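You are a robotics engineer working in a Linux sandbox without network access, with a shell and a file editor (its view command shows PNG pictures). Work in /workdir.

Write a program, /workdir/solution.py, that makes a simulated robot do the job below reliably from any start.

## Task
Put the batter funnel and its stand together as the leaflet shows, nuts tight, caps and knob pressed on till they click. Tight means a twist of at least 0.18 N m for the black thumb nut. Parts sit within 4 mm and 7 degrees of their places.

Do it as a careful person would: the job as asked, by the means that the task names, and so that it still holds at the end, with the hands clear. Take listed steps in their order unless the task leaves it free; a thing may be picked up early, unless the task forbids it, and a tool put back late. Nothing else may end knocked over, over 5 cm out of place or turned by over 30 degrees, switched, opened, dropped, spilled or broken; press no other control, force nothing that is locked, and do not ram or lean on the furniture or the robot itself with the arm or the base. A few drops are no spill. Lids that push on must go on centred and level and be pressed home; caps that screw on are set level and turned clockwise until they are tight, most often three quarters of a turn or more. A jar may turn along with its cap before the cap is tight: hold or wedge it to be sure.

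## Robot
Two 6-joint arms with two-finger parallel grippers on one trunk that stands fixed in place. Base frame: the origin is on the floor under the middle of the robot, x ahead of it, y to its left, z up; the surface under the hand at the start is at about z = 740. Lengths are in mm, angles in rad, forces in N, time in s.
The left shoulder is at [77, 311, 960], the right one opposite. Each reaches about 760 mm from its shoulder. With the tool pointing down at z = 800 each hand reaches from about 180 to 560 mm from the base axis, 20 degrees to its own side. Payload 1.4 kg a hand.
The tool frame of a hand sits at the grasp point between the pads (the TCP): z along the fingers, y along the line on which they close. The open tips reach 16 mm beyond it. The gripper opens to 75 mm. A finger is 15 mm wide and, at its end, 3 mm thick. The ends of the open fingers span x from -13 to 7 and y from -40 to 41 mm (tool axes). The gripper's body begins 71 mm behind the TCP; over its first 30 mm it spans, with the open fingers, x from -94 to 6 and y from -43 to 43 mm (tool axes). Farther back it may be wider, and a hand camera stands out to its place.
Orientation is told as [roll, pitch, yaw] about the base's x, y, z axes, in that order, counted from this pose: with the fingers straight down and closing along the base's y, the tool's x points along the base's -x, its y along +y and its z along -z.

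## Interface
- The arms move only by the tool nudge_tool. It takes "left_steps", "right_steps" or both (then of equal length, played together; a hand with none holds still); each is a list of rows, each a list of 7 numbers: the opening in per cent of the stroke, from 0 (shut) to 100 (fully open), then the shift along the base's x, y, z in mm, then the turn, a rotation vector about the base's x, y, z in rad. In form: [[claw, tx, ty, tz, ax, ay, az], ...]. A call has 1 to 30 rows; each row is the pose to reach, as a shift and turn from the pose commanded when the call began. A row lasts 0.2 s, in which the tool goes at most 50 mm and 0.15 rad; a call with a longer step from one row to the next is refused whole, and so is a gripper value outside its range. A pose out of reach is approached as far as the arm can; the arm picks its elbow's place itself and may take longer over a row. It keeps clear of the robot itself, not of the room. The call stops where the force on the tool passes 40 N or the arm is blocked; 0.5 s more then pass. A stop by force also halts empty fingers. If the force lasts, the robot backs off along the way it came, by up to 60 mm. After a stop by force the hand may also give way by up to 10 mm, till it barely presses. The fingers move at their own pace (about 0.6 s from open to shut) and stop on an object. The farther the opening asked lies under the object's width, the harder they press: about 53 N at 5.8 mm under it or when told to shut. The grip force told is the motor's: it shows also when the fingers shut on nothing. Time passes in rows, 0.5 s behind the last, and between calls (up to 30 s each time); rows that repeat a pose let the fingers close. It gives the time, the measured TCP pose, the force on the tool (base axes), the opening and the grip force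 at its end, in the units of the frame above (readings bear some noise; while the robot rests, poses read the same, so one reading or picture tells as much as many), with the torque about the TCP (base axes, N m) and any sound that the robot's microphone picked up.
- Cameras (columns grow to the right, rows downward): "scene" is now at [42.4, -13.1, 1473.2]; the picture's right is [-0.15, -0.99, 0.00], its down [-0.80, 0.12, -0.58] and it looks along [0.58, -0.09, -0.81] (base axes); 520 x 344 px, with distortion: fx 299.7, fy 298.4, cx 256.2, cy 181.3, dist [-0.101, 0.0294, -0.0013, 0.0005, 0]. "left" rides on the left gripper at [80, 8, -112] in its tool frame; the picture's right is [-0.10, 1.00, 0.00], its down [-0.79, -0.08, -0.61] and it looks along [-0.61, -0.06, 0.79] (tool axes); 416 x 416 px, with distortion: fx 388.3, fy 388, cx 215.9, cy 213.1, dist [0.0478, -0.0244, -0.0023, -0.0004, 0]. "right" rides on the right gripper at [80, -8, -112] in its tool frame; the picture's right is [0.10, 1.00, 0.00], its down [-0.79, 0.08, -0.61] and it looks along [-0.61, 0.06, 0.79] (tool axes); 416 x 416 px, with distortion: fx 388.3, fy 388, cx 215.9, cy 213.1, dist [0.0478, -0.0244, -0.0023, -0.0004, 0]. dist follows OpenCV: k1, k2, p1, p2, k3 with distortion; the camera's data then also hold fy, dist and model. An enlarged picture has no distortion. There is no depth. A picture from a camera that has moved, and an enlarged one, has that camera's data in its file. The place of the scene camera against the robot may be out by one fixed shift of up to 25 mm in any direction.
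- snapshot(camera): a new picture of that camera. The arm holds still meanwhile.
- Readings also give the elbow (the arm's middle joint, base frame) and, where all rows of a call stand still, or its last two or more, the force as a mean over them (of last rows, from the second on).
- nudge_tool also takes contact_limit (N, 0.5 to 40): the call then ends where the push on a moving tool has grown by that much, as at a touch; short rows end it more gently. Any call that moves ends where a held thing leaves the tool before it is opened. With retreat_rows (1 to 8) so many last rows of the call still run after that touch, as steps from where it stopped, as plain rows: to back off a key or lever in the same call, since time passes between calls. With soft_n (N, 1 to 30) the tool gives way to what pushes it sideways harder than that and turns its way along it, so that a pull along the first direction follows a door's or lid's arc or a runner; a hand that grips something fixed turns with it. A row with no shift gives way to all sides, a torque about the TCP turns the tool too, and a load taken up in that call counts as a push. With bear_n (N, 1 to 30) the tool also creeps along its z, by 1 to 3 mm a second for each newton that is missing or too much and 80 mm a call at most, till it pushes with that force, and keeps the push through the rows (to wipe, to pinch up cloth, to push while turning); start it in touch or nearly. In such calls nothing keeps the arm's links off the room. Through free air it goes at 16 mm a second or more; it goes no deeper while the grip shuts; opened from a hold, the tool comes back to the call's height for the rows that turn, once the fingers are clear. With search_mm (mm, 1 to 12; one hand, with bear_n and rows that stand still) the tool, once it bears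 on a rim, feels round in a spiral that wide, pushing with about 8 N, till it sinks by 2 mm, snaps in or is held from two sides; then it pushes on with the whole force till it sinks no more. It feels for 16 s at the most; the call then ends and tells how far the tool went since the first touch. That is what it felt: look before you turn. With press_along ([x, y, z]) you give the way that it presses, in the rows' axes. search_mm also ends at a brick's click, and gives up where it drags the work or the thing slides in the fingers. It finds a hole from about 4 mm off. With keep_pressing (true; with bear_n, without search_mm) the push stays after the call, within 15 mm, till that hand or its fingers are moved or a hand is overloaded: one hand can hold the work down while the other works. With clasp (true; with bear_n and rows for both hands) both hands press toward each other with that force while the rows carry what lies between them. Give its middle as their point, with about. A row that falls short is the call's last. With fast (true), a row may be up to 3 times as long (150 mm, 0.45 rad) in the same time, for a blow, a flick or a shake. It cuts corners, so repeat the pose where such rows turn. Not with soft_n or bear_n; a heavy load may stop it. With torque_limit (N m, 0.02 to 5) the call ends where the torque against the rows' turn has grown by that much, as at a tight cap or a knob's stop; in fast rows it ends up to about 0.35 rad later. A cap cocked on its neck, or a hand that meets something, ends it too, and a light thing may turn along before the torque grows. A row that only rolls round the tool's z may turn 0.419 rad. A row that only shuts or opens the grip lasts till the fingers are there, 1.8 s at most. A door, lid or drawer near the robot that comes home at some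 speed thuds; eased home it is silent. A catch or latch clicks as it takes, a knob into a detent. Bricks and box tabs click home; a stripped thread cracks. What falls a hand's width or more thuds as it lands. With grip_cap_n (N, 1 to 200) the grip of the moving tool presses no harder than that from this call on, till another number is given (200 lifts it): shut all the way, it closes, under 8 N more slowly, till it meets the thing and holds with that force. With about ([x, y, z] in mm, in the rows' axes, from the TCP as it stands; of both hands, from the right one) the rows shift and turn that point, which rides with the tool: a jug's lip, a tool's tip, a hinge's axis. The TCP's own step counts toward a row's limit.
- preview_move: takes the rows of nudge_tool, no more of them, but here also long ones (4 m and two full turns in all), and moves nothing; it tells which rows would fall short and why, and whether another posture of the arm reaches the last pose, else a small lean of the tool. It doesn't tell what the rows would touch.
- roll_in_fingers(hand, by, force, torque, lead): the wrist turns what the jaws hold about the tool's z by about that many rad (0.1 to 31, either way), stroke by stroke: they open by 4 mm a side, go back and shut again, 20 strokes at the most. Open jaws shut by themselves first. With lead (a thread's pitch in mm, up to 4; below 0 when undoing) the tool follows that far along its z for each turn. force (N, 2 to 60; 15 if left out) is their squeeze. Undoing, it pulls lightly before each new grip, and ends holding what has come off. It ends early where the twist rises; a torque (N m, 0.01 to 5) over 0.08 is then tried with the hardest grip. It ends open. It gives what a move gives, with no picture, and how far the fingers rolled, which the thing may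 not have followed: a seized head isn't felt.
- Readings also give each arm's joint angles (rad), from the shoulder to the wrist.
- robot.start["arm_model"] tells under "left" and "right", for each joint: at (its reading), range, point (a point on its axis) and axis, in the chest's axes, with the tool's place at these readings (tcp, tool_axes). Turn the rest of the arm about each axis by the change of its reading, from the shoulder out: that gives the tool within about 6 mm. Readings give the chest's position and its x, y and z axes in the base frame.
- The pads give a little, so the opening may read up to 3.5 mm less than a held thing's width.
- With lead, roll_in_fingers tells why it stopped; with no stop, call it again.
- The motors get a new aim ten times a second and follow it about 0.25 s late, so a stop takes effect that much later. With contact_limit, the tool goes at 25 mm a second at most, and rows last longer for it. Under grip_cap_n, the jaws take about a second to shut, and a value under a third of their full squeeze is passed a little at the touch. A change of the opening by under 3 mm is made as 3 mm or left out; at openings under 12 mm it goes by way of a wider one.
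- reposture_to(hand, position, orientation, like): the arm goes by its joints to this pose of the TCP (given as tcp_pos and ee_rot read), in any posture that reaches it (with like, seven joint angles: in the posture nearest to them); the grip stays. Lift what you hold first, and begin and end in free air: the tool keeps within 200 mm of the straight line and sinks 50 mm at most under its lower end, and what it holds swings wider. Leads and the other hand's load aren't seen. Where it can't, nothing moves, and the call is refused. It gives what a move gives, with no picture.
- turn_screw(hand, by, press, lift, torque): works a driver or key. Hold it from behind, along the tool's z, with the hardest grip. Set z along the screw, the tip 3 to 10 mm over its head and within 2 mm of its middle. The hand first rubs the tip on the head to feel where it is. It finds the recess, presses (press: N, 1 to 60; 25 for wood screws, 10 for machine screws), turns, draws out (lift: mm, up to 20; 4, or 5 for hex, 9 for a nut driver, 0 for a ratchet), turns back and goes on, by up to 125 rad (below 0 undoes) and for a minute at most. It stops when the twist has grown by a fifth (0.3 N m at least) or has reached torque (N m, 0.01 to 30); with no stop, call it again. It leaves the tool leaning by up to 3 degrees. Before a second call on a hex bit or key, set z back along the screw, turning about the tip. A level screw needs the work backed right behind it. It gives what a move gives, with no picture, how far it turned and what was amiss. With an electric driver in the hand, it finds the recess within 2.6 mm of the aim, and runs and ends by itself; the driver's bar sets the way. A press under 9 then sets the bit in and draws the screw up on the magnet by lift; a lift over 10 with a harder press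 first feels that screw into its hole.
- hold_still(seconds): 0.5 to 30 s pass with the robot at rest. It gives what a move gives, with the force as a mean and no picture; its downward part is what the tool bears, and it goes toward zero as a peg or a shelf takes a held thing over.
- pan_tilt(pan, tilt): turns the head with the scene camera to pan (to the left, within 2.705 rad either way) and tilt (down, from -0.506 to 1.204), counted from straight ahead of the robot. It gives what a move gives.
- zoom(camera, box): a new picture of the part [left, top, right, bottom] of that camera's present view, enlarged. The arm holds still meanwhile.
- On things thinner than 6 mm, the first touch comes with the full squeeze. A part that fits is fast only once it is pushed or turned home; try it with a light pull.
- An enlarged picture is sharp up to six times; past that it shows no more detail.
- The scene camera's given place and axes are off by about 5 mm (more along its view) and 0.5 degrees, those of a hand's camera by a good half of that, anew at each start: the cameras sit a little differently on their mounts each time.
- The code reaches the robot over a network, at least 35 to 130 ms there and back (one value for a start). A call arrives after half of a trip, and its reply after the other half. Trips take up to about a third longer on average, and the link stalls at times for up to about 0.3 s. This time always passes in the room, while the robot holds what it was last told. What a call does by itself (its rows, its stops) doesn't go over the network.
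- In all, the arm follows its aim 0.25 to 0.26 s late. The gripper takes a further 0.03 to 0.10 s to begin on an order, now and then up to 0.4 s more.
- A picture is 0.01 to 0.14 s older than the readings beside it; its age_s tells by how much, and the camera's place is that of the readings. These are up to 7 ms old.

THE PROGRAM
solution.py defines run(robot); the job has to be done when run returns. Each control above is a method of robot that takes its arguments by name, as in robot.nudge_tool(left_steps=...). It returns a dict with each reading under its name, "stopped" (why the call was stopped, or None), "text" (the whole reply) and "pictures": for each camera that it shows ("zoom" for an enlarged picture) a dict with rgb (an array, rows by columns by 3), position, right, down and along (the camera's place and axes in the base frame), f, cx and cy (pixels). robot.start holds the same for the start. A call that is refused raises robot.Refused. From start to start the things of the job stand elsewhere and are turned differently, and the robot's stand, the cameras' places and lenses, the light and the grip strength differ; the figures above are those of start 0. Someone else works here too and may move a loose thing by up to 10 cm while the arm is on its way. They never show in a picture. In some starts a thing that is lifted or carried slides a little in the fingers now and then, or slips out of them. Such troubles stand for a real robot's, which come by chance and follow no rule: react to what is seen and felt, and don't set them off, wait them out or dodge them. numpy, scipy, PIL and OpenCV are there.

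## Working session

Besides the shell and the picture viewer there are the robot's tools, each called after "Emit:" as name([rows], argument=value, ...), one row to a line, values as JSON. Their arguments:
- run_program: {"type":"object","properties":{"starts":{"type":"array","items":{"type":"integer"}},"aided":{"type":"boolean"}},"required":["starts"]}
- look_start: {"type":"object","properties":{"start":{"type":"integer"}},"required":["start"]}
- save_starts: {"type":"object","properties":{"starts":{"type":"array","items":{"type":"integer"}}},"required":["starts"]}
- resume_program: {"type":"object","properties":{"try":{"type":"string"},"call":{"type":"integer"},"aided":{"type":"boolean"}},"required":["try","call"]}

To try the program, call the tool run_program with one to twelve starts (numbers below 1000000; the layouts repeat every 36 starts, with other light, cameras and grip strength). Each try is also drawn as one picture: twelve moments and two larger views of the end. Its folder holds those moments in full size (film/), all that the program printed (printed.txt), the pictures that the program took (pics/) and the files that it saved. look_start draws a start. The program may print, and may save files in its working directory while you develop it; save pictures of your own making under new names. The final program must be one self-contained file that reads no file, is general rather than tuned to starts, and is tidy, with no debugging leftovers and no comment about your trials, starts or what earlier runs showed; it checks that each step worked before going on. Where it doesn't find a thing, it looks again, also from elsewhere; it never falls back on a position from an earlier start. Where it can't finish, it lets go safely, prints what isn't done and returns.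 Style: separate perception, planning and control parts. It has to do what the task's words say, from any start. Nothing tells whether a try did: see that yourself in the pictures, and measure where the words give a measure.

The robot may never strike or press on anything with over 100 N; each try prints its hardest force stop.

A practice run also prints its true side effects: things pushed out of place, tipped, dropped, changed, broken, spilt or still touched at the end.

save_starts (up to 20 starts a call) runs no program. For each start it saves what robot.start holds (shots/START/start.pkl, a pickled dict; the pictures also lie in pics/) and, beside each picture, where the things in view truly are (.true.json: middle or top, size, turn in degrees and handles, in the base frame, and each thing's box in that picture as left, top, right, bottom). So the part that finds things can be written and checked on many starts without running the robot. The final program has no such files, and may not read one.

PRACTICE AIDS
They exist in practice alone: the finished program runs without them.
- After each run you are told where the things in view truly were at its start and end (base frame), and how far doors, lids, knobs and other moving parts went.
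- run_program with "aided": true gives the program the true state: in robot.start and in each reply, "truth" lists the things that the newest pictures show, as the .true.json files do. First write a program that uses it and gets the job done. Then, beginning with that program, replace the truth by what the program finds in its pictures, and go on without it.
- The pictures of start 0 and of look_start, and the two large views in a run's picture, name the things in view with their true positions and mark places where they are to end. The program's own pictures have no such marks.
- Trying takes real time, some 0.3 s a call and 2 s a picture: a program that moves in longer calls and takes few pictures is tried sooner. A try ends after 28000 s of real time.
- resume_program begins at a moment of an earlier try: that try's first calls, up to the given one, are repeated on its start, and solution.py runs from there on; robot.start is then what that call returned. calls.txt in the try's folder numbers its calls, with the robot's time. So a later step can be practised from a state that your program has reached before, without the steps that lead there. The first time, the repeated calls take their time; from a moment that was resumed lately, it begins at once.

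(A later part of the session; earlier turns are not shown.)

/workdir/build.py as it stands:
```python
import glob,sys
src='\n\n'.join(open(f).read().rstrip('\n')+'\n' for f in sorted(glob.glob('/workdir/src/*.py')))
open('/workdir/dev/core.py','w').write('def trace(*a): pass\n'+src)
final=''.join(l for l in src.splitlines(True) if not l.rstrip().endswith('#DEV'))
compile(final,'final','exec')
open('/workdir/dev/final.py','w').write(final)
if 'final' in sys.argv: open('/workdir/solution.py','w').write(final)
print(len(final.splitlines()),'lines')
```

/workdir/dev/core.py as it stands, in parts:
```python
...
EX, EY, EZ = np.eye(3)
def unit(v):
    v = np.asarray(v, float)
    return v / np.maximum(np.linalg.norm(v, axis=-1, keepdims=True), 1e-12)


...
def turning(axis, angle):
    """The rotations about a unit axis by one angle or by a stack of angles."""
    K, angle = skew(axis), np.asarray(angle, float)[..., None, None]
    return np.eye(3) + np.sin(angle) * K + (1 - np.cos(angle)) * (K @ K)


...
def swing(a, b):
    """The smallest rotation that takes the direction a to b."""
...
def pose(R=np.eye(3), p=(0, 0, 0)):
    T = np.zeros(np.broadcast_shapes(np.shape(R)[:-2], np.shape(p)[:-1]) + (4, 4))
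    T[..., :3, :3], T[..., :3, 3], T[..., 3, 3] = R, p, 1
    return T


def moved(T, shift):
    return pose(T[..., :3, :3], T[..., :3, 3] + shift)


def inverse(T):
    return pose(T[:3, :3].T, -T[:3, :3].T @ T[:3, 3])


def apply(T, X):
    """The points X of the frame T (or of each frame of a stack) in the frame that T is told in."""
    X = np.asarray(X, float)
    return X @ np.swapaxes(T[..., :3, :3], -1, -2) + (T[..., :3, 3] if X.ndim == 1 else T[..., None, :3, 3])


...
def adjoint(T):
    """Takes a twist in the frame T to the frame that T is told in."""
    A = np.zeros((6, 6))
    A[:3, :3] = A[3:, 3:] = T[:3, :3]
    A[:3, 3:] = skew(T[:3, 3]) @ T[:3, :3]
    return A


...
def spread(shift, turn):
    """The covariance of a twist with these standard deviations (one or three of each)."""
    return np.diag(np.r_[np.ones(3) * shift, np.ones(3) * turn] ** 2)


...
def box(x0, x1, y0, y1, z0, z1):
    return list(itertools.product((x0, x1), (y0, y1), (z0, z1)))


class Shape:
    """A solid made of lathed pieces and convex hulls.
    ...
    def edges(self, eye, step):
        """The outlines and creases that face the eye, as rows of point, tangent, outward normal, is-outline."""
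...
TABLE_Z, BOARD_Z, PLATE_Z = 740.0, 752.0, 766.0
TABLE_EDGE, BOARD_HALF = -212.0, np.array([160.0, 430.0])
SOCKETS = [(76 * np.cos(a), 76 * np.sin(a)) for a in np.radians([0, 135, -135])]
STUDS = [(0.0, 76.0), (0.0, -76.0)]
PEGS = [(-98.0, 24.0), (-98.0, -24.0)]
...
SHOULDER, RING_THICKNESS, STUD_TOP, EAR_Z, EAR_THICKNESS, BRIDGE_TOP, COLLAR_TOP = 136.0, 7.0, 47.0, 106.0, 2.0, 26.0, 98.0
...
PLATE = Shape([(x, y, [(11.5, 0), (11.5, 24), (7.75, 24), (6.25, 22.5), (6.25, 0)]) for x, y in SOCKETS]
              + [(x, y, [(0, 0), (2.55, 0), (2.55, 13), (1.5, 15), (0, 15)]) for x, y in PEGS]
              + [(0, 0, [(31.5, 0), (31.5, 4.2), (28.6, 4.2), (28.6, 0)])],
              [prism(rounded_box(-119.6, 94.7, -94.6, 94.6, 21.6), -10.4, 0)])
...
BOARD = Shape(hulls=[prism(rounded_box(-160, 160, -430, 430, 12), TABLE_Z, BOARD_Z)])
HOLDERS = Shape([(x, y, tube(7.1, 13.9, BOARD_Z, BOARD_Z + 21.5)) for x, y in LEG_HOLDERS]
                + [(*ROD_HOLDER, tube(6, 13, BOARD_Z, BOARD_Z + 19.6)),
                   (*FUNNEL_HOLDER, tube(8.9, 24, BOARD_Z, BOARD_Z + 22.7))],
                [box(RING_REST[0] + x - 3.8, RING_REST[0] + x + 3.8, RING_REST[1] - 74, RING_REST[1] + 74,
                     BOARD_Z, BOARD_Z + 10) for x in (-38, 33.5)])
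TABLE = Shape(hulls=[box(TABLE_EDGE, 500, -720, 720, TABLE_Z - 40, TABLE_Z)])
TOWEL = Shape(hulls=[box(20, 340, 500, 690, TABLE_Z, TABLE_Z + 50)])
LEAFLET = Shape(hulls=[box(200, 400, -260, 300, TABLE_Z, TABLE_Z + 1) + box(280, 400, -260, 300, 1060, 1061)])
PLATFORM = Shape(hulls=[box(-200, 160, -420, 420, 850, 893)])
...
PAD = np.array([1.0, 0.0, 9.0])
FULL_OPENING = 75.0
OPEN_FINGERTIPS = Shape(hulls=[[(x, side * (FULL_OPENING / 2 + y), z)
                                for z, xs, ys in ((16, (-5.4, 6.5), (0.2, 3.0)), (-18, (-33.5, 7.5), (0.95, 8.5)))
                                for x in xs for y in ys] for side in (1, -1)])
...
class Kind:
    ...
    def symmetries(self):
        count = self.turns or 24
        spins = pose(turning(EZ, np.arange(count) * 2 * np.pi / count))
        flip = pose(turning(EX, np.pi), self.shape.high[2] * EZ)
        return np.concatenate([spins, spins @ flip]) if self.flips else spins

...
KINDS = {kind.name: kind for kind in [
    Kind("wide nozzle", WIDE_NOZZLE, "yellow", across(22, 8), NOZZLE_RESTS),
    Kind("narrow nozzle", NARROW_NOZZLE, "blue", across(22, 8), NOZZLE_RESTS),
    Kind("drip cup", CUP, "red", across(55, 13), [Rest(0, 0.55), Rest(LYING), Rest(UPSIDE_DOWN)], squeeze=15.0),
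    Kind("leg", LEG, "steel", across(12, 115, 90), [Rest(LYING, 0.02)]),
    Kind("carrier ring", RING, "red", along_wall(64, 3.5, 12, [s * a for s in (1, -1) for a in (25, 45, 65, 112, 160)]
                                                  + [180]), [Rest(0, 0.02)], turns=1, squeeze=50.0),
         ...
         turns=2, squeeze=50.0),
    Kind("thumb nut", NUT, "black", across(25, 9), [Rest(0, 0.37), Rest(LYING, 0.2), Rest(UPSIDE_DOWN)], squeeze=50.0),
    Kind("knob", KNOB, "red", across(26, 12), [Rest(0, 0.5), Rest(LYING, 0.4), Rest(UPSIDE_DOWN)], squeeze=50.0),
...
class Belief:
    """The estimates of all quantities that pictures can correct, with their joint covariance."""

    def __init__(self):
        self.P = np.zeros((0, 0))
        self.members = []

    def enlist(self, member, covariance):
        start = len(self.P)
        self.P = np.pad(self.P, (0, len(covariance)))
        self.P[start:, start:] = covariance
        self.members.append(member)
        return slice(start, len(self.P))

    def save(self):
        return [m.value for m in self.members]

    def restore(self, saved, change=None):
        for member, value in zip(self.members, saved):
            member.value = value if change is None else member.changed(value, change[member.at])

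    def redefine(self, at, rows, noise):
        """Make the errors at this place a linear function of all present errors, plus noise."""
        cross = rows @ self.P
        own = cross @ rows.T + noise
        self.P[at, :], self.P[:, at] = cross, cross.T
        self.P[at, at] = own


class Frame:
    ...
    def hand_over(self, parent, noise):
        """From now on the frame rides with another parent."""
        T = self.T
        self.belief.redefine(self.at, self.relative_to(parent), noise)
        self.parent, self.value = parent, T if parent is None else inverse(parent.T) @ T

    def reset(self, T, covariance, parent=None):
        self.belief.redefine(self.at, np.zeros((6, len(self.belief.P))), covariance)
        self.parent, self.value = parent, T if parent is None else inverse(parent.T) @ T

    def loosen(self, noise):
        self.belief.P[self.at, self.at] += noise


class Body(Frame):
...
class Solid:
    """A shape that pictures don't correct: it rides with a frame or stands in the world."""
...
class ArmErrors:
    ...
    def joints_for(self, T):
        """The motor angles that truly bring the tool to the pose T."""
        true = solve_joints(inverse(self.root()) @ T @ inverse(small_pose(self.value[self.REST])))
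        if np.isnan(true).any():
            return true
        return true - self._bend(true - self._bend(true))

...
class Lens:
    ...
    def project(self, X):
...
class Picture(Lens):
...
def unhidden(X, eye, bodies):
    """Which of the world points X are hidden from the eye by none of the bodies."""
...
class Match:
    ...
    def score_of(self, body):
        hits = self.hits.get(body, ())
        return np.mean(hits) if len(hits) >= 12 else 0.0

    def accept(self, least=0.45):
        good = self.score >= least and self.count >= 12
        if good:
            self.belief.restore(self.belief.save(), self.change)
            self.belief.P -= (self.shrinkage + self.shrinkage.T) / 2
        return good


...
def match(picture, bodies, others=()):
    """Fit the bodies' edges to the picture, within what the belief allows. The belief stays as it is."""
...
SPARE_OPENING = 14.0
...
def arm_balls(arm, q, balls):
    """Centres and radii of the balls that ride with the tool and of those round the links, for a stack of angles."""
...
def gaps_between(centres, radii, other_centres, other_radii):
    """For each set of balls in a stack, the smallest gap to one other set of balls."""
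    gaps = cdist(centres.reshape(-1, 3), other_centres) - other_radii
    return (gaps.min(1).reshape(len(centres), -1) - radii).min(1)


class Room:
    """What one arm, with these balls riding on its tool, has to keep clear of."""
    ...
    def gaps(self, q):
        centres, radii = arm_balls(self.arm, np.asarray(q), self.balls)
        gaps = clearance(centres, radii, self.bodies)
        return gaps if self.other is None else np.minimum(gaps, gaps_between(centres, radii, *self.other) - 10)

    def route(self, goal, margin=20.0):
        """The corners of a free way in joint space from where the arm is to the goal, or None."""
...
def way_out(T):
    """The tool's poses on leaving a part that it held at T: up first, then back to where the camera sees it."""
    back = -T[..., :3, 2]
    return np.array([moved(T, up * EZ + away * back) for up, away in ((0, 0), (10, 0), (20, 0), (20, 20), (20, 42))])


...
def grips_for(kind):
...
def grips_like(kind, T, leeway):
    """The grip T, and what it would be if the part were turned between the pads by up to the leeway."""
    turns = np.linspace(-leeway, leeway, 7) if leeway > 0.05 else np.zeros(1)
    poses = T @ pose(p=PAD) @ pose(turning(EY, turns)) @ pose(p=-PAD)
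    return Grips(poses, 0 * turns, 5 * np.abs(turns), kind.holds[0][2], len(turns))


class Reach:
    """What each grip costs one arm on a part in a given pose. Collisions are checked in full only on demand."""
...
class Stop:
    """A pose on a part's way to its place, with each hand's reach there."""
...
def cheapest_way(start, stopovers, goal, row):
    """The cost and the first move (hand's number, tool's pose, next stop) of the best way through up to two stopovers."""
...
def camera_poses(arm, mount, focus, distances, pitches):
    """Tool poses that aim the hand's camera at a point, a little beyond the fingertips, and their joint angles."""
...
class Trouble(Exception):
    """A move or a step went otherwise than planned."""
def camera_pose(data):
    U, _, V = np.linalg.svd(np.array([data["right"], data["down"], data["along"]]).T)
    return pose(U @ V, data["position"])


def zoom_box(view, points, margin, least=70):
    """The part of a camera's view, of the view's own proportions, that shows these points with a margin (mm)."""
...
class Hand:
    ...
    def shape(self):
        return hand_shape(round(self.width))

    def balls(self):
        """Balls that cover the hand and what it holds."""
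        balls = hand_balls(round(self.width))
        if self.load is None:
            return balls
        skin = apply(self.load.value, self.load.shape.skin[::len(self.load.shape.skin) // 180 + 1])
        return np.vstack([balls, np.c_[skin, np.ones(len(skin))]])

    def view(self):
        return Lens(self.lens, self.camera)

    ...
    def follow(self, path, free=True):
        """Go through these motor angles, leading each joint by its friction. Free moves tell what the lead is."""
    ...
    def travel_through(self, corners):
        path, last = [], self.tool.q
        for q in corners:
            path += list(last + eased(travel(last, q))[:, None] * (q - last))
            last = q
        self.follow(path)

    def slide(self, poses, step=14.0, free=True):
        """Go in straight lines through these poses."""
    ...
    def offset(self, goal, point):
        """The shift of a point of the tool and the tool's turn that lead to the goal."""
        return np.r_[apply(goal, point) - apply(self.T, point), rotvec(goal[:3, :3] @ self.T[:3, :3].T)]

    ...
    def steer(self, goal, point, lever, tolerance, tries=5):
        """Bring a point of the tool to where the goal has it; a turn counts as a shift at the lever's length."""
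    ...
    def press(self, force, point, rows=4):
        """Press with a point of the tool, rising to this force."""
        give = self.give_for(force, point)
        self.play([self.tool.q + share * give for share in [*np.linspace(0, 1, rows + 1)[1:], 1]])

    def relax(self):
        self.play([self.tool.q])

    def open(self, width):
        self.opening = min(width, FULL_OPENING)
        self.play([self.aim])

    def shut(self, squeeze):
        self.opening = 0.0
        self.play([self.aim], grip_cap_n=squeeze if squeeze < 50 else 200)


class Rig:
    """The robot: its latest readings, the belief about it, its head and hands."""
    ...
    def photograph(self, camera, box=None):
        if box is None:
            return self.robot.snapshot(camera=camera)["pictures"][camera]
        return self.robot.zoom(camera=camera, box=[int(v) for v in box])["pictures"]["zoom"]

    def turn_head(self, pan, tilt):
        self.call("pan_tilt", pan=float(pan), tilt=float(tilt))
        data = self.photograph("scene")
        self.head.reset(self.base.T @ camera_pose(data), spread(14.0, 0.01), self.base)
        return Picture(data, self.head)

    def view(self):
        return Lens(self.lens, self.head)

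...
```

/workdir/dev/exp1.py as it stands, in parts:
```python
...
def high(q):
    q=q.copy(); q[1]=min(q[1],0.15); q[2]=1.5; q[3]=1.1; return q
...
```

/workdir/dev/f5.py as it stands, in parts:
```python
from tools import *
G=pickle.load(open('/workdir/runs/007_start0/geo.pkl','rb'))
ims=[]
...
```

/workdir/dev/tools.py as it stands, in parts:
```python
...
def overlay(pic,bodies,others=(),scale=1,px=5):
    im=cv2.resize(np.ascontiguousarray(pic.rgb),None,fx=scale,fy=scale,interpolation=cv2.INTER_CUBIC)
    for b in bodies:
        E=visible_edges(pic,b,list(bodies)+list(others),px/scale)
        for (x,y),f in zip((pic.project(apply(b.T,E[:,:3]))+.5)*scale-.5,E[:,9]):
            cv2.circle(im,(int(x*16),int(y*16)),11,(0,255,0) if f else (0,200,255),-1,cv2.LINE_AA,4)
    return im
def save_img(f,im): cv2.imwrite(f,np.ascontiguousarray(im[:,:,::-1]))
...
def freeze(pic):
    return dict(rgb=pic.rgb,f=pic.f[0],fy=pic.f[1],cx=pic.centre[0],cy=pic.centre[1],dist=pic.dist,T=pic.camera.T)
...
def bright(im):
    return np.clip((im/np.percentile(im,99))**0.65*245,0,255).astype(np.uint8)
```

```bash
cd /workdir; cat > src/f_scene.py <<'E'
# ======================================================================================
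# Perception: the board and the parts on it
# ======================================================================================

FIXED = np.zeros((6, 6))


class Part(Body):
    """One part of the job: not found yet, loose, in a hand or fitted."""

    def __init__(self, belief, kind):
        super().__init__(belief, kind.shape, np.eye(4), FIXED)
        self.kind, self.state = kind, "missing"

    @property
    def middle(self):
        return apply(self.T, self.shape.middle)

    def play(self, shift, turn, axes=np.eye(3), about=None):
        """The covariance of shifts and turns along these world axes, about a point of the part (else its middle)."""
        A = adjoint(pose(self.T[:3, :3].T @ axes, self.shape.middle if about is None else about))
        if self.kind.turns == 0:
            A[5] = 0
        return A @ spread(shift, turn) @ A.T

    def lay(self, T, shift, yaw, tilt=0.012):
        """Believe that the part lies loose about here."""
        self.reset(T, FIXED)
        self.loosen(self.play([shift, shift, 0.6], [tilt, tilt, yaw]))
        self.state = "loose"


def chroma(rgb):
    """Each pixel's logarithmic red and blue against its green."""
    logs = np.log(np.asarray(rgb, np.float32) + 6)
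    return logs[..., [0, 2]] - logs[..., 1:2]


def find_board(picture):
    """The pose of the board's middle that best explains the wood colour in a picture, or None."""
    cell = 5.0
    x, y = np.meshgrid(np.arange(50, 950, cell), np.arange(-900, 900, cell), indexing="ij")
    u = picture.project(np.stack([x, y, np.full_like(x, BOARD_Z)], -1)).astype(np.float32)
    tint = chroma(cv2.GaussianBlur(picture.rgb, (0, 0), 1.0)) @ np.float32([1, -1])
    wood = cv2.remap(np.float32(tint - np.median(tint) > 0.35), u, None, cv2.INTER_LINEAR)
    cells = np.stack(np.meshgrid(np.arange(-260, 261, cell), np.arange(-500, 501, cell), indexing="ij"), -1)
    best = (0.45, None)
    for yaw in np.radians(np.arange(-12, 13, 2)):
        local = cells @ turning(EZ, yaw)[:2, :2]
        plate = (local > PLATE.low[:2]).all(-1) & (local < PLATE.high[:2]).all(-1)
        template = np.float32((np.abs(local) < BOARD_HALF).all(-1) & ~plate)
        _, score, _, (column, row) = cv2.minMaxLoc(cv2.matchTemplate(wood, template, cv2.TM_CCOEFF_NORMED))
        if score > best[0]:
            best = (score, pose(turning(EZ, yaw), [x[row, column] + 260, y[row, column] + 500, 0]))
    return best[1]


class Scene:
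    """Everything on the table, as far as it is known."""

    def __init__(self, rig):
        belief = rig.belief
        self.rig = rig
        self.plate = Body(belief, PLATE, pose(p=PLATE_Z * EZ), FIXED)
        self.board = Body(belief, BOARD, np.eye(4), spread([1.0, 1.0, 0.5], [0.0005, 0.0005, 0.002]))
        self.holders = Body(belief, HOLDERS, np.eye(4), spread([0.7, 0.7, 0.2], 0.0005), self.board)
        self.floors = [self.board, Solid(TABLE), Solid(PLATFORM, rig.base)]
        self.fixtures = self.floors + [self.plate, self.holders, Solid(LEAFLET), Solid(TOWEL)]
        self.parts = [Part(belief, KINDS[place.kind]) for place in PLACES]

    def obstacles(self, but=None):
        return self.fixtures + [p for p in self.parts if p.state in ("loose", "fitted") and p is not but]

    def blockers(self):
        known = [p for p in self.parts if p.state != "missing"]
        return [self.board, self.plate, self.holders, *known, *self.rig.hands]

    def floor_at(self, X):
        """The height of the plate, board or table under these points."""
        X = np.asarray(X)[..., :2]
        on_plate = ((X > PLATE.low[:2]) & (X < PLATE.high[:2])).all(-1)
        return np.where(on_plate, PLATE_Z, np.where((np.abs(X) < BOARD_HALF).all(-1), BOARD_Z, TABLE_Z))

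    def look(self, eye, bodies, points=None, margin=15.0):
        """Take a picture with a hand's camera or the head's, enlarged round the points, and fit the bodies to it."""
        picture = eye.picture(None if points is None else zoom_box(eye.view(), np.atleast_2d(points), margin))
        fit = match(picture, bodies, self.blockers())
        trace('look', picture, bodies, self.blockers(), fit)  #DEV
        return fit
E
cat >> src/b_shapes.py <<'E'


@dataclass(eq=False)
class Place:
    """Where a part belongs, in the frame of what carries it.

    The part first engages at the height entry above its place, with its point tip; clear is the height at which it
    can be brought in from the side. The guides are the places of other parts that it has to meet.
    """

    name: str
    kind: str
    carrier: str
    at: tuple
    entry: float
    finish: str = "rest"
    clear: float = 0.0
    tip: tuple = (0.0, 0.0, 0.0)
    guides: tuple = ()
    lever: float = 12.0
    pitch: float = 0.45

    def __post_init__(self):
        self.clear = max(self.clear, self.entry + 14)


LEGS = ("far leg", "left leg", "right leg")
BRIDGE_Z = RING_THICKNESS + EAR_THICKNESS
PLACES = [
    Place("wide nozzle", "wide nozzle", "plate", (*PEGS[1], 0), 15),
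    Place("narrow nozzle", "narrow nozzle", "plate", (*PEGS[0], 0), 15),
    Place("drip cup", "drip cup", "plate", (0, 0, 0), 4.2, clear=32, lever=25),
    *[Place(name, "leg", "plate", (x, y, 0), 24, lever=30, pitch=0.6) for name, (x, y) in zip(LEGS, SOCKETS)],
    Place("carrier ring", "carrier ring", "plate", (0, 0, SHOULDER), 16, guides=LEGS, lever=70),
    *[Place("cap on the " + name, "cap", name, (0, 0, SHOULDER + RING_THICKNESS), 16 - RING_THICKNESS, "click",
            guides=("carrier ring",)) for name in LEGS],
    Place("funnel", "funnel", "carrier ring", (0, 0, RING_THICKNESS - EAR_Z), STUD_TOP - RING_THICKNESS, clear=125,
          tip=(0, 0, EAR_Z), lever=70),
    Place("valve rod", "valve rod", "funnel", (0, 0, -2), 28, clear=140, lever=30, pitch=0.6),
    Place("spring", "spring", "valve rod", (0, 0, COLLAR_TOP), 161 - COLLAR_TOP, pitch=0.7),
    Place("bridge", "bridge", "carrier ring", (0, 0, BRIDGE_Z), STUD_TOP - BRIDGE_Z, guides=("valve rod", "funnel"),
          lever=70),
    *[Place(side + " thumb nut", "thumb nut", "carrier ring", (x, y, BRIDGE_Z + BRIDGE_TOP),
            STUD_TOP - BRIDGE_Z - BRIDGE_TOP, "screw", guides=("bridge",)) for side, (x, y) in zip(("left", "right"), STUDS)],
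    Place("knob", "knob", "valve rod", (0, 0, 147), 14, "click", guides=("bridge",)),
]
E
cat > src/i_job.py <<'E'
# ======================================================================================
# Control: fetching and fitting the parts
# ======================================================================================

PARKED = {"left": np.array([0.75, 0.0, 1.62, 1.23, 0, 0]), "right": np.array([-0.75, 0.0, 1.62, 1.23, 0, 0])}
CLUTTER = Solid(Shape(hulls=[box(TABLE_EDGE, 500, -720, 720, TABLE_Z - 40, BOARD_Z + 22)]))


class Job:
    def __init__(self, robot):
        self.rig = Rig(robot)
        self.scene = Scene(self.rig)
        self.fitted = {"plate": self.scene.plate}

    # ---- Moving about ----

    def room(self, hand, wider=0.0):
        other = self.rig.other(hand)
        centres, radii = arm_balls(other.tool, other.tool.q[None], other.balls())
        return Room(hand.tool, hand.balls() + [0, 0, 0, wider], self.scene.obstacles() + [CLUTTER], (centres[0], radii))

    def park(self, hand):
        if np.abs(hand.tool.q - PARKED[hand.side]).max() > 0.1:
            corners = self.room(hand).route(PARKED[hand.side])
            if corners is None:
                raise Trouble(f"the {hand.side} arm has no free way back")
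            hand.travel_through(corners)

    def go(self, hand, q, then=(), wider=0.0):
        """Take a free way to these joint angles; the other arm makes room for them and for the poses that follow."""
        room, other = self.room(hand, wider), self.rig.other(hand)
        ahead = np.nan_to_num([q, *(hand.tool.joints_for(T) for T in then)])
        if gaps_between(*arm_balls(hand.tool, ahead, room.balls), *room.other).min() < 35:
            self.park(other)
        corners = self.room(hand, wider).route(q)
        if corners is None:
            self.park(other)
            corners = self.room(hand, wider).route(q)
        if corners is None:
            raise Trouble(f"the {hand.side} arm has no free way")
        hand.travel_through(corners)

    # ---- Getting the bearings ----

    def prepare(self):
        rig, scene = self.rig, self.scene
        for hand in rig.hands:
            tips = Body(rig.belief, OPEN_FINGERTIPS, np.eye(4), FIXED, hand.tool)
            hand.travel_through([PARKED[hand.side]])
            scene.look(hand, [tips]).accept(0.35)
        picture = rig.turn_head(0.0, 1.1)
        board = find_board(picture)
        if board is None:
            raise Trouble("the board isn't in sight")
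        rig.base.reset(inverse(board), spread([15, 15, 3], [0.002, 0.002, 0.03]))
        for points in (None, apply(scene.plate.T, PLATE.corners)):
            if not scene.look(rig, [scene.plate, scene.board], points).accept():
                raise Trouble("the foot plate isn't on the board")
        self.survey()
        for hand in rig.hands:
            self.calibrate(hand)

    def survey(self):
        trace('survey', self)  #DEV

    def calibrate(self, hand):
        """Learn the arm's errors from views of the plate in varied postures."""
        tools, q = camera_poses(hand.tool, hand.camera.value, self.scene.plate.T[:3, 3], (300, 380, 460), (-0.2, 0.2, 0.6))
        self.park(self.rig.other(hand))
        q = q[(self.room(hand, 25).gaps(q) > 20) & (np.abs(q[:, 5]) < 1.6) & (tools[:, 2, 3] > 880)]
        seen = []
        for _ in range(8):
            goal = q[cdist(q, seen).min(1).argmax() if seen else np.abs(q[:, 4:]).sum(1).argmin()]
            self.go(hand, goal, wider=25.0 if len(seen) < 2 else 5.0)
            if self.scene.look(hand, [self.scene.plate]).accept(0.55):
                seen.append(goal)
            else:
                q = q[np.abs(q - goal).max(1) > 0.2]
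            if len(seen) == 5:
                return
        raise Trouble(f"the {hand.side} camera doesn't find the plate")

    # ---- Fetching ----

    def target(self, place, part=None):
        """The place's pose, turned by the symmetry that lies nearest to the part's pose."""
        carrier = self.fitted[place.carrier].T
        T = pose(self.scene.plate.T[:3, :3], apply(carrier, place.at))
        if KINDS[place.kind].turns:
            T[:3, :3] = carrier[:3, :3]
        if part is None:
            return T
        if part.kind.turns == 0:
            return pose(swing(part.T[:3, 2], T[:3, 2]) @ part.T[:3, :3], T[:3, 3])
        options = T @ part.kind.symmetries
        return options[(options[:, :3, :3] * part.T[:3, :3]).sum((1, 2)).argmax()]

    def reach(self, hand, part, grips, T, lift=30.0, extra=0.0):
        return Reach(hand.tool, part.kind, grips, T, lift, self.scene.floors, self.scene.obstacles(part), extra)

    def plan(self, part, place):
        """The hand that is to take the part, the tool's pose for that, and the stopover if it can't go straight home."""
        grips, hands = grips_for(part.kind), self.rig.hands
        awkward = np.where((grips.pitch > -0.4) & (grips.pitch < 1.7), 1.5 * np.abs(grips.pitch - place.pitch), np.inf)
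        start = Stop([self.reach(hand, part, grips, part.T) for hand in hands])
        goal = Stop([self.reach(hand, part, grips, self.target(place), place.clear, awkward) for hand in hands])
        cost, hand, tool, stop = cheapest_way(start, [], goal, grips.row)
        if hand is None:
            stopovers = [Stop([self.reach(hand, part, grips, T) for hand in hands], leeway)
                         for T, leeway in resting_places(self.scene, part)]
            cost, hand, tool, stop = cheapest_way(start, stopovers, goal, grips.row)
        if hand is None:
            raise Trouble("no hand can bring it there")
        trace('plan', part.kind.name, hands[hand].side, round(cost, 1), np.degrees(np.arccos(-tool[2, 2])).round(), stop is goal)  #DEV
        return hands[hand], tool, None if stop is goal else stop

    def pick(self, hand, part, tool):
        """Look at the part from close by and take it. Returns False if it lies otherwise than was planned for."""
        grip, width, before = inverse(part.T) @ tool, part.kind.holds[0][2], part.T
        hand.opening = min(width + SPARE_OPENING, FULL_OPENING)
        self.go(hand, hand.tool.joints_for(way_out(tool)[-1]), [tool])
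        part.lay(part.T, 3.0, 0.08, 0.025)
        if not self.scene.look(hand, [part], apply(part.T, part.shape.corners), 12).accept(0.5):
            raise Trouble("it isn't where it was seen")
        way, point = way_out(part.T @ grip), PAD
        hand.slide([way[3], way[2], way[1]])
        hand.steer(way[1], point, 25, 1.2)
        hand.slide([moved(way[0], 2 * EZ)], 5)
        hand.steer(way[0], point, 25, 1.0, 2)
        hand.shut(part.kind.squeeze)
        trace('grip', hand.width, self.rig.reply[hand.side + '_gripper_force'])  #DEV
        if not width - 5 < hand.width < width + 5:
            hand.open(width + SPARE_OPENING)
            hand.slide(way[1:])
            raise Trouble("the fingers missed it")
        hand.load, part.state = part, "held"
        part.hand_over(hand.tool, part.play(1.0, 0.03, about=apply(grip, PAD)))
        part.value = moved(part.value, -apply(part.value @ grip, PAD)[1] * EY)
        hand.slide([moved(hand.T, 32 * EZ)])
        return True

    # ---- Fitting ----

    def watch(self, hand, focus, bodies):
        """Bring the other hand's camera to where it sees these bodies from the side. Returns that hand, or None."""
        helper = self.rig.other(hand)
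        helper.opening = FULL_OPENING
        for q in side_views(helper, self.room(helper), hand.camera.T[:3, 3], focus, bodies, self.scene.blockers())[:3]:
            corners = self.room(helper).route(q)
            if corners is not None:
                helper.travel_through(corners)
                return helper
        return None

    def sight(self, eye, part, place):
        """Measure the held part against what it is to meet."""
        mates = [self.fitted[name] for name in (place.carrier, *place.guides)]
        if place.lever > 50:
            points = apply(part.T, part.shape.corners)
        else:
            tip = apply(part.T, place.tip)
            points = [tip + min(part.shape.high[2], 60) * EZ, apply(self.target(place), place.tip) + (place.entry - 12) * EZ]
        fit = self.scene.look(eye, [part, *mates], points, part.shape.high[0] * (place.lever < 50) + 14)
        return fit.score_of(part) > 0.4 and fit.accept(0.4)

    def bring(self, hand, part, place):
        """Hold the part over its place and measure it there. Returns the cameras that see it."""
        grip = inverse(part.value)
        tool = self.reach(hand, part, grips_like(part.kind, grip, 0), self.target(place), place.clear).best()
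        if tool is None:
            raise Trouble("this grip doesn't reach the place")
        self.go(hand, hand.tool.joints_for(moved(tool, place.clear * EZ)), [tool])
        if part.T[2, 2] < 0:
            part.reset(part.T @ part.kind.symmetries[-1], FIXED, hand.tool)
        part.loosen(part.play([2.0, 0.4, 2.0], [0.015, 0.06, 0.015], hand.T[:3, :3], apply(grip, PAD)))
        seen = self.sight(hand, part, place)
        helper = self.watch(hand, apply(part.T, place.tip) - 6 * EZ, [part, self.fitted[place.carrier]])
        eyes = [hand] if helper is None else [hand, helper]
        if not (helper is not None and self.sight(helper, part, place) or seen):
            raise Trouble("it isn't in the fingers")
        return eyes

    def height(self, part, place):
        return (apply(part.T, place.tip) - apply(self.target(place, part), place.tip))[2]

    def over(self, part, place, height, aside=(0, 0)):
        """The tool's pose that has the held part this high over its place."""
        return moved(self.target(place, part), [*aside, height]) @ inverse(part.value)

    def insert(self, hand, part, place, eyes):
        """Lower the held part until it is engaged and goes no further."""
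        for aside in ((0, 0), (0, 0), (1.2, 0), (-0.6, 1), (-0.6, -1)):
            hand.slide([self.over(part, place, place.entry + 8)])
            hand.steer(self.over(part, place, place.entry + 6), apply(part.value, place.tip), place.lever, 1.2, 3)
            for eye in eyes:
                self.sight(eye, part, place)
            hand.steer(self.over(part, place, place.entry + 2.5, aside), apply(part.value, place.tip), place.lever, 0.6)
            depth = min(place.entry, 6.0)
            hand.slide([self.over(part, place, place.entry - depth - 2, aside)], 2.5, free=False)
            trace('entered', self.height(part, place), hand.offset(self.over(part, place, 0), apply(part.value, place.tip)))  #DEV
            if self.height(part, place) < place.entry - depth / 2:
                hand.slide([self.over(part, place, -2)], 6, free=False)
                trace('down', self.height(part, place), self.rig.reply[hand.side + '_wrist_force'])  #DEV
                return
        raise Trouble("it doesn't go in")

    def let_go(self, hand, part):
        hand.relax()
        part.hand_over(None, FIXED)
        hand.load, part.state = None, "loose"
        hand.open(part.kind.holds[0][2] + SPARE_OPENING)
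        hand.slide(way_out(hand.T)[2:])

    def fit(self, place):
        part = next(p for p in self.scene.parts if p.kind.name == place.kind and p.state == "loose")
        hand, tool, stopover = self.plan(part, place)
        self.pick(hand, part, tool)
        eyes = self.bring(hand, part, place)
        self.insert(hand, part, place, eyes)
        if place.finish == "click":
            for force in (10, 20, 30):
                hand.press(-force * EZ, apply(part.value, part.shape.middle))
                trace('press', force, self.height(part, place), self.rig.reply['text'].splitlines()[-2:], self.rig.reply[hand.side + '_wrist_force'])  #DEV
        self.let_go(hand, part)
        part.hand_over(self.fitted[place.carrier], part.play(1.5, 0.03))
        for eye in eyes:
            self.scene.look(eye, [part, self.fitted[place.carrier]], apply(part.T, part.shape.corners)).accept()
        trace('fitted', place.name, part.value[:3, 3] - place.at, part.T[:3, 2])  #DEV
        part.state, self.fitted[place.name] = "fitted", part
E
cat >> src/g_planning.py <<'E'


def side_views(hand, room, first_eye, focus, bodies, blockers):
    """Joint angles, the best first, at which a hand's camera adds most to another eye's view of bodies at a point."""
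    tools, q = camera_poses(hand.tool, hand.camera.value, focus, (235, 290, 360, 450), (-0.1, 0.2, 0.5, 0.8))
    if len(q) == 0:
        return []
    eyes = apply(tools, hand.camera.value[:3, 3])
    rays, distance = unit(focus - eyes), np.linalg.norm(focus - eyes, axis=1)
    worth = (1 - (rays @ unit(focus - first_eye)) ** 2) / np.sqrt(distance) * np.exp(-0.1 * np.abs(q - hand.tool.q).max(1))
    worth *= room.gaps(q) > 22
    links = room.other[0][-9:]
    ranked = []
    for k in [k for k in np.argsort(-worth)[:45] if worth[k] > 0]:
        if cdist(np.linspace(eyes[k], focus, 20), links).min() > 45:
            counts = []
            for body in bodies:
                rows = body.shape.edges(apply(inverse(body.T), eyes[k]), 3.0)
                X = apply(body.T, rows[:, :3] + 0.25 * rows[:, 6:9])
                X = X[np.linalg.norm(X - focus, axis=1) < 22 + bodies[0].shape.high[1]]
                counts.append(unhidden(X[:200], eyes[k], [b for b in blockers if b is not hand]).mean() if len(X) else 1)
            ranked.append((worth[k] * min(counts), k))
    return [q[k] for value, k in sorted(ranked, reverse=True) if value > 0]
E
cat > dev/drive.py <<'E'
"""dev driver: logging, checkpoints, truth-fed survey"""
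import core, pickle, time, os, glob, sys, traceback
from tools import *
STATE=dict(n=0,looks=0,follow=[],job=None,t0=time.time(),truth={})
def log(*a):
    j=STATE['job']; t=j.rig.reply['time_s'] if j else 0
    with open('log.txt','a') as f: print(f"[{STATE['n']} {t:.0f}s]",*a,file=f)
class Wrap:
    def __init__(s,r): s.r=r; s.start=r.start; s.Refused=r.Refused
    def __getattr__(s,name):
        def f(**k):
            rep=getattr(s.r,name)(**k); STATE['n']+=1
            if rep.get('stopped'): log('STOPPED',rep['stopped'])
            odd=[l for l in rep['text'].splitlines() if name not in('zoom','snapshot') and not l.startswith(('time_s','left_','right_','chest','head','left joints','right joints','stops so'))]
            if odd and not rep.get('stopped'): log('TEXT',' | '.join(odd)[:300])
            if 'truth' in rep: STATE['last_truth']=rep['truth']
            return rep
        return f
def name_of(b): return b.kind.name if hasattr(b,'kind') else [k for k,v in vars(core).items() if v is b.shape][0]
def trace(tag,*a):
    if tag=='follow': STATE['follow'].append(a); return
    if tag=='look':
        pic,bodies,blockers,fit=a; k=STATE['looks']=STATE['looks']+1; os.makedirs('looks',exist_ok=True)
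        side=[h.side for h in STATE['job'].rig.hands if h.camera is pic.camera]
        B=pic.camera.belief; saved=B.save(); before=[inverse(pic.camera.T)@b.T for b in bodies]
        if fit.change is not None: B.restore(saved,fit.change)
        pic.T=pic.camera.T; rgb=pic.rgb; pic.rgb=bright(rgb); im=overlay(pic,bodies,blockers,px=7); pic.rgb=rgb
        mv=[np.linalg.norm(apply(inverse(pic.T)@b.T,b.shape.middle)-apply(o,b.shape.middle)) for b,o in zip(bodies,before)]
        B.restore(saved); pic.T=pic.camera.T
        im=np.ascontiguousarray(im[::-1,::-1] if side else im); cv2.putText(im,f"{k} {fit.score:.2f}",(4,20),0,.6,(255,255,0),2); save_img(f'looks/{k:03d}.jpg',im)
        log(f'look {k}',side[0][0] if side else 'head',f'{fit.score:.2f} s{fit.surprise:.1f}',*[f"{name_of(b)}:{fit.score_of(b):.2f}/{len(fit.hits.get(b,()))}/{m:.1f}" for b,m in zip(bodies,mv)]); return
    if tag=='survey': return truth_survey(a[0])
    log(tag,*a)
core.trace=trace
def truth_survey(job):
    rig,scene=job.rig,job.scene; things={}; tiles=[]
    X=np.array([(x,y,745) for x in(-215,240) for y in(-520,0,520)]); u=rig.view().project(X); lo=np.maximum(u.min(0),0); hi=np.minimum(u.max(0),[520,344])
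    for x in np.linspace(lo[0],hi[0]-150,int(np.ceil((hi[0]-lo[0]-150)/136))+1):
        for y in np.linspace(lo[1],hi[1]-100,int(np.ceil((hi[1]-lo[1]-100)/86))+1):
            tiles.append(freeze(rig.picture([x,y,x+150,y+100])))
            for t in STATE.get('last_truth',[]): things[t['name'],tuple(t['centre'])]=t
    pickle.dump((tiles,list(things.values()),rig.base.T),open('survey.pkl','wb'))
    names={'stand leg':'leg','leg cap':'cap','steel batter funnel':'funnel','valve spring':'spring','valve bridge':'bridge','black thumb nut':'thumb nut','valve knob':'knob'}
    ring=[t for t in things.values() if t['name']=='carrier ring'][0]['centre']; O=np.array([ring[0]+22,ring[1]-310,0.]); log('O',O,rig.base.T[:3,3])
    for t in sorted(things.values(),key=lambda t:t['centre'][1]):
        p=[p for p in scene.parts if p.kind.name==names.get(t['name'],t['name']) and p.state=='missing']
        if not p: continue
        c=np.array(t['centre'])-O; R=turning(EZ,np.radians(t['yaw']+90))
        p[0].lay(pose(R,c-R@p[0].shape.middle),2,.05)
        if t['tilt']: log('tilted',t)
    log('missing',[p.kind.name for p in scene.parts if p.state=='missing'])
SHARED={id(v):('g',k) for k,v in vars(core).items() if isinstance(v,Shape)}; SHARED.update({id(v):('k',k) for k,v in KINDS.items()}); SHARED.update({id(v):('p',k) for k,v in enumerate(PLACES)})
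class P(pickle.Pickler):
    def persistent_id(s,o): return ('r',0) if isinstance(o,Wrap) else SHARED.get(id(o))
def checkpoint(job,tag):
    os.makedirs('ck',exist_ok=True); job.rig.reply={k:v for k,v in job.rig.reply.items() if k!='pictures'}
    with open(f"ck/{STATE['n']:04d}_{tag}.pkl",'wb') as f: P(f).dump((job,STATE['n'],STATE['looks']))
    log('CHECKPOINT',tag,f"real {time.time()-STATE['t0']:.0f} cpu {time.process_time():.0f}")
def load(path,robot):
    class U(pickle.Unpickler):
        def persistent_load(s,i): return robot if i[0]=='r' else {'g':vars(core),'k':KINDS,'p':PLACES}[i[0]][i[1]]
    job,STATE['n'],STATE['looks']=U(open(path,'rb')).load(); return job
def drive(robot,resume=None,stop=None,hook=None):
    robot=Wrap(robot)
    try:
        if robot.start['time_s']>0: job=STATE['job']=load(glob.glob('/workdir/runs/'+resume)[0],robot)
        else:
            job=STATE['job']=Job(robot); job.prepare()
        if hook: return hook(job)
        for k,place in enumerate(PLACES[:stop]):
            if place.name not in job.fitted:
                checkpoint(job,str(k)); log('=====',place.name); job.fit(place)
        checkpoint(job,'end')
    except Exception:
        log(traceback.format_exc()); print('failed')
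    finally: pickle.dump(STATE['follow'],open('follow.pkl','wb'))
E
cat > solution.py <<'E'
import sys
sys.path.insert(0,'/workdir/dev')
from drive import *
def run(robot): drive(robot,stop=7)
E
python3 build.py; python3 - <<'E'
import json,glob
for n in range(18):
    seen={}
    for f in glob.glob(f'/workdir/shots/{n}/pics/*.true.json'):
        T=json.load(open(f)); T=T if isinstance(T,list) else T.get('things',T)
        for t in T: seen[(t['name'],tuple(t['centre']))]=t
    ring=[t for t in seen.values() if t['name']=='carrier ring'][0]['centre']
    print(n,(ring[0]+22,ring[1]-310),[(t['name'],t['tilt']) for t in seen.values() if t['tilt']])
E
cd dev; python3 - <<'E'
from tools import *
class R: pass
for n in range(0,18,3):
    r=R(); r.start=pickle.load(open(f'/workdir/shots/{n}/start.pkl','rb')); rig=Rig(r); d=r.start['pictures']['scene']; rig.head.reset(camera_pose(d),FIXED)
    b=find_board(Picture(d,rig.head)); print(n,None if b is None else (b[:3,3],b[1,0]))
E
```

```text
0 (435.0, -30.0) []
1 (435.0, -80.0) [('valve bridge', 5), ('leg cap', 180), ('leg cap', 90)]
2 (485.0, 70.0) [('black thumb nut', 90)]
3 (485.0, 20.0) [('drip cup', 20), ('valve spring', 90)]
4 (435.0, -80.0) [('leg cap', 180), ('leg cap', 86), ('valve knob', 90)]
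5 (535.0, -30.0) [('drip cup', 25), ('wide nozzle', 90), ('valve bridge', 5)]
6 (435.0, -30.0) [('valve spring', 90), ('leg cap', 90), ('leg cap', 180)]
7 (385.0, 20.0) [('valve spring', 90), ('leg cap', 90)]
8 (385.0, -80.0) [('wide nozzle', 111), ('valve bridge', 5)]
9 (485.0, -80.0) [('valve bridge', 5)]
10 (535.0, 20.0) [('drip cup', 20)]
11 (485.0, -30.0) [('leg cap', 180)]
12 (485.0, 20.0) [('wide nozzle', 111), ('valve bridge', 5)]
13 (435.0, 20.0) []
14 (485.0, 20.0) [('narrow nozzle', 113), ('valve knob', 90)]
15 (385.0, -130.0) [('narrow nozzle', 113), ('wide nozzle', 111), ('valve spring', 90)]
16 (435.0, -30.0) [('narrow nozzle', 113), ('leg cap', 90), ('leg cap', 86)]
17 (385.0, 20.0) [('valve bridge', 5)]
0 (array([425., -35.,   0.]), np.float64(-0.03489949670250097))
3 (array([495.,   5.,   0.]), np.float64(0.0))
6 (array([435., -35.,   0.]), np.float64(0.0))
9 (array([485., -80.,   0.]), np.float64(0.0))
12 (array([485.,  20.,   0.]), np.float64(0.0))
15 (array([ 395., -125.,    0.]), np.float64(-0.03489949670250097))Traceback (most recent call last):
  File "/workdir/build.py", line 5, in <module>
    compile(final,'final','exec')
    ~~~~~~~^^^^^^^^^^^^^^^^^^^^^^
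  File "final", line 1589
    def calibrate(self, hand):
    ^^^
IndentationError: expected an indented block after function definition on line 1587
```

```bash
cd /workdir; sed -i "s/        trace('survey', self)  #DEV/        \"\"\"Find the parts.\"\"\"\n        trace('survey', self)  #DEV/" src/i_job.py; python3 build.py
```

```text
1747 lines
```

Emit:
run_program(starts=[13], aided=true)

```text
start 13: the program ran to its end; ended at 285 s after 249 calls; force stops 0; side effects: none; picture: runs/008_start13/film.png
truly, at the start (base frame, mm): stand leg middle [560.0, 347.0, 828.0], turned -90.0 degrees; stand leg middle [560.0, 289.0, 828.0], turned -90.0 degrees; drip cup middle [287.0, 300.0, 763.0], turned 82.0 degrees; narrow nozzle middle [362.0, 197.0, 763.0], turned 5.0 degrees; wide nozzle middle [278.0, 0.0, 763.0], turned -15.0 degrees; carrier ring middle [413.0, 330.0, 785.0], turned -90.0 degrees; steel batter funnel middle [493.0, -332.0, 815.0], turned -97.0 degrees; valve rod middle [550.0, -135.0, 832.0], turned -90.0 degrees; valve bridge middle [390.0, -290.0, 765.0], turned -90.0 degrees; leg cap middle [265.0, 145.0, 747.0], turned -96.0 degrees; leg cap middle [580.0, 193.0, 759.0], turned -110.0 degrees; leg cap middle [282.0, 40.0, 759.0], turned 117.0 degrees; black thumb nut middle [301.0, -385.0, 759.0], turned -106.0 degrees; valve knob middle [464.0, -175.0, 763.0], turned 163.0 degrees; enamel foot plate middle [422.0, 20.0, 771.0], turned -90.0 degrees; bamboo parts board middle [435.0, 20.0, 758.0], turned -90.0 degrees
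truly, at the end (base frame, mm): stand leg middle [381.0, -34.0, 842.0], turned -148.0 degrees; stand leg middle [381.0, 74.0, 842.0], turned -135.0 degrees; stand leg middle [511.0, 20.0, 842.0], turned -120.0 degrees; drip cup middle [434.0, 20.0, 777.0], turned 0.0 degrees; narrow nozzle middle [337.0, 44.0, 777.0], turned -29.0 degrees; wide nozzle middle [337.0, -3.0, 777.0], turned -17.0 degrees; carrier ring middle [444.0, 20.0, 925.0], turned -90.0 degrees; steel batter funnel middle [493.0, -332.0, 815.0], turned -97.0 degrees; valve rod middle [550.0, -135.0, 832.0], turned -90.0 degrees; valve spring middle [338.0, -168.0, 765.0], turned -42.0 degrees; valve bridge middle [390.0, -290.0, 765.0], turned -90.0 degrees; leg cap middle [265.0, 145.0, 747.0], turned -96.0 degrees; leg cap middle [580.0, 193.0, 759.0], turned -110.0 degrees; leg cap middle [282.0, 40.0, 759.0], turned 117.0 degrees; black thumb nut middle [604.0, -323.0, 752.0], turned -139.0 degrees; black thumb nut middle [301.0, -385.0, 759.0], turned -106.0 degrees
```

```bash
cd /workdir/runs/008_start13; cut -c1-170 log.txt | awk 'NR<62 || NR>128'
```

```text
[2 3s] look 1 l 0.79 s1.4 OPEN_FINGERTIPS:0.79/68/3.8
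[4 5s] look 2 r 0.82 s0.7 OPEN_FINGERTIPS:0.82/69/1.5
[7 6s] look 3 head 0.80 s1.9 PLATE:0.82/236/16.6 BOARD:0.78/222/16.3
[8 6s] look 4 head 0.62 s6.3 PLATE:0.62/778/4.8 BOARD:0.00/0/3.6
[14 6s] O [435.  20.   0.] [-438.87  -31.16   -0.83]
[14 6s] tilted {'name': 'black thumb nut', 'centre': [604.0, -323.0, 752.0], 'size': [26.0, 26.0, 14.0], 'yaw': -139.0, 'tilt': 62, 'foot_top_z': [733.0, 771.0]}
[14 6s] missing []
[16 11s] look 5 l 0.70 s1.5 PLATE:0.70/618/26.7
[18 14s] look 6 l 0.80 s2.8 PLATE:0.80/469/6.5
[20 17s] look 7 l 0.78 s3.5 PLATE:0.78/569/3.5
[22 23s] look 8 l 0.73 s2.5 PLATE:0.73/585/1.6
[24 27s] look 9 l 0.79 s3.0 PLATE:0.79/548/1.7
[27 35s] look 10 r 0.77 s1.8 PLATE:0.77/643/6.7
[29 38s] look 11 r 0.83 s4.3 PLATE:0.83/434/10.2
[31 40s] look 12 r 0.77 s3.0 PLATE:0.77/608/2.3
[33 45s] look 13 r 0.82 s3.3 PLATE:0.82/530/2.1
[35 48s] look 14 r 0.84 s3.1 PLATE:0.84/559/1.8
[35 48s] CHECKPOINT 0 real 34 cpu 2
[35 48s] ===== wide nozzle
[35 48s] plan wide nozzle left 8.7 0.0 True
[38 57s] look 15 l 0.99 s0.6 wide nozzle:0.99/242/1.5
[44 62s] steer left [-0.8   0.57 -0.55 22.98  2.39 -0.48] 4
[47 65s] steer left [ 0.91  0.26  0.23 -8.1  -1.19 -1.7 ] 1
[48 67s] grip 20.0 26.1
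[51 71s] look 16 l 0.86 s4.5 wide nozzle:0.96/175/1.1 PLATE:0.79/223/2.9
[53 76s] look 17 r 0.78 s2.9 wide nozzle:0.21/61/1.6 PLATE:0.84/541/1.9
[54 77s] steer left [ 0.05 -0.59 -0.18 -2.19 -3.42  0.  ] 0
[55 77s] look 18 l 0.78 s4.0 wide nozzle:0.94/176/0.0 PLATE:0.64/192/0.8
[56 77s] look 19 r 0.79 s2.9 wide nozzle:0.28/63/1.4 PLATE:0.86/495/1.8
[58 79s] steer left [-0.19 -0.14  0.43 10.12  3.95 -1.85] 2
[59 80s] entered 9.762318052778141 [-0.76  2.83 -9.76  0.01  0.   -0.  ]
[60 82s] down -1.0251682065101022 [-1.2, -1.5, 0.6]
[64 85s] look 20 l 0.79 s2.3 wide nozzle:0.92/184/1.6 PLATE:0.60/128/0.9
[65 85s] look 21 r 0.78 s2.5 wide nozzle:0.47/171/1.2 PLATE:0.89/447/1.5
[65 85s] fitted wide nozzle [ 1.02 -1.61 -0.85] [-0. -0.  1.]
[65 85s] CHECKPOINT 1 real 71 cpu 4
[65 85s] ===== narrow nozzle
[65 85s] plan narrow nozzle left 8.7 0.0 True
[67 88s] look 22 l 0.99 s0.3 narrow nozzle:0.99/237/0.4
[73 94s] steer left [-0.13  0.32 -0.53 16.64  6.84 -2.47] 4
[75 96s] steer left [  0.5   -0.24  -0.05   0.27 -10.73  -4.66] 1
[76 97s] grip 20.0 30.6
[79 101s] look 23 l 0.76 s2.8 narrow nozzle:0.90/161/2.3 PLATE:0.60/153/1.6
[81 103s] look 24 r 0.88 s3.3 narrow nozzle:0.44/65/1.3 PLATE:0.95/446/1.6
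[85 106s] steer left [ 2.08 -1.11  0.84  3.78 -1.19  7.03] 2
[86 106s] look 25 l 0.91 s2.7 narrow nozzle:0.88/175/0.1 PLATE:0.97/117/0.7
[87 106s] look 26 r 0.86 s1.5 narrow nozzle:0.33/68/0.1 PLATE:0.96/365/0.1
[90 109s] steer left [-0.36 -0.04  0.42 11.84 20.74  3.43] 3
[91 111s] entered 8.588705601678384 [-1.97  0.69 -8.59  0.   -0.    0.  ]
[92 112s] down -2.0549946482562973 [0.0, -0.2, 1.2]
[96 115s] look 27 l 0.85 s1.3 narrow nozzle:0.95/195/1.5 PLATE:0.68/111/0.1
[97 115s] look 28 r 0.97 s2.8 narrow nozzle:0.94/180/1.1 PLATE:0.99/318/0.5
[97 115s] fitted narrow nozzle [ 0.31 -0.81  0.95] [ 0.01 -0.01  1.  ]
[97 115s] CHECKPOINT 2 real 104 cpu 6
[97 115s] ===== drip cup
[97 115s] plan drip cup left 7.3 20.0 True
[99 120s] look 29 l 0.71 s2.8 drip cup:0.71/465/3.1
[102 123s] steer left [ 0.06 -0.07 -0.54  4.41  8.26  1.62] 2
[105 126s] steer left [ 0.55 -0.28  1.11 -3.49 -3.02 -5.18] 1
[106 127s] grip 54.0 14.7
[109 133s] look 30 l 0.61 s2.7 drip cup:0.59/405/3.2 PLATE:0.63/292/1.3
[222 255s] look 58 r 0.86 s2.0 leg:0.89/162/0.7 PLATE:0.85/495/0.2
[222 255s] fitted right leg [0.15 0.41 0.13] [-0. -0.  1.]
[222 255s] CHECKPOINT 6 real 282 cpu 13
[222 255s] ===== carrier ring
[222 255s] plan carrier ring left 7.4 30.0 True
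[224 260s] look 59 l 0.66 s0.9 carrier ring:0.66/419/0.7
[225 262s] steer left [-0.35  0.96 -0.68  4.1   4.28 -0.13] 0
[227 264s] steer left [ 0.54  0.34 -0.33  2.07  0.83  4.69] 1
[228 265s] grip 11.8 52.0
[231 271s] look 60 l 0.70 s2.2 carrier ring:0.62/390/3.8 PLATE:1.00/53/1.0 leg:0.00/0/0.9 leg:0.00/0/0.8 leg:0.89/83/0.9
[233 273s] look 61 r 0.75 s4.4 carrier ring:0.65/518/2.0 PLATE:0.99/100/1.9 leg:0.82/91/1.8 leg:0.78/72/1.6 leg:0.93/86/1.6
[235 275s] steer left [-0.17  0.45 -2.41 -2.16  5.41  0.26] 1
[236 275s] look 62 l 0.64 s2.2 carrier ring:0.54/389/0.1 PLATE:1.00/48/0.6 leg:0.00/0/0.5 leg:0.00/0/0.5 leg:0.95/81/0.5
[237 275s] look 63 r 0.73 s2.6 carrier ring:0.63/515/0.6 PLATE:0.99/99/0.3 leg:0.81/91/0.3 leg:0.75/72/0.3 leg:0.91/86/0.2
[242 279s] steer left [ 0.31 -0.11  0.26  2.09 14.04 -6.11] 4
[243 280s] entered 5.828394182951911 [-0.39 -0.84 -5.83 -0.    0.01 -0.01]
[244 282s] down 1.1407478673679634 [1.8, -1.9, 4.0]
[248 285s] look 64 l 0.67 s2.8 carrier ring:0.65/403/3.2 PLATE:1.00/27/0.8
[249 285s] look 65 r 0.65 s3.8 carrier ring:0.60/602/2.0 PLATE:0.98/99/0.1
[249 285s] fitted carrier ring [ 0.42 -0.52  0.43] [-0. -0.  1.]
[249 285s] CHECKPOINT end real 323 cpu 16
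```

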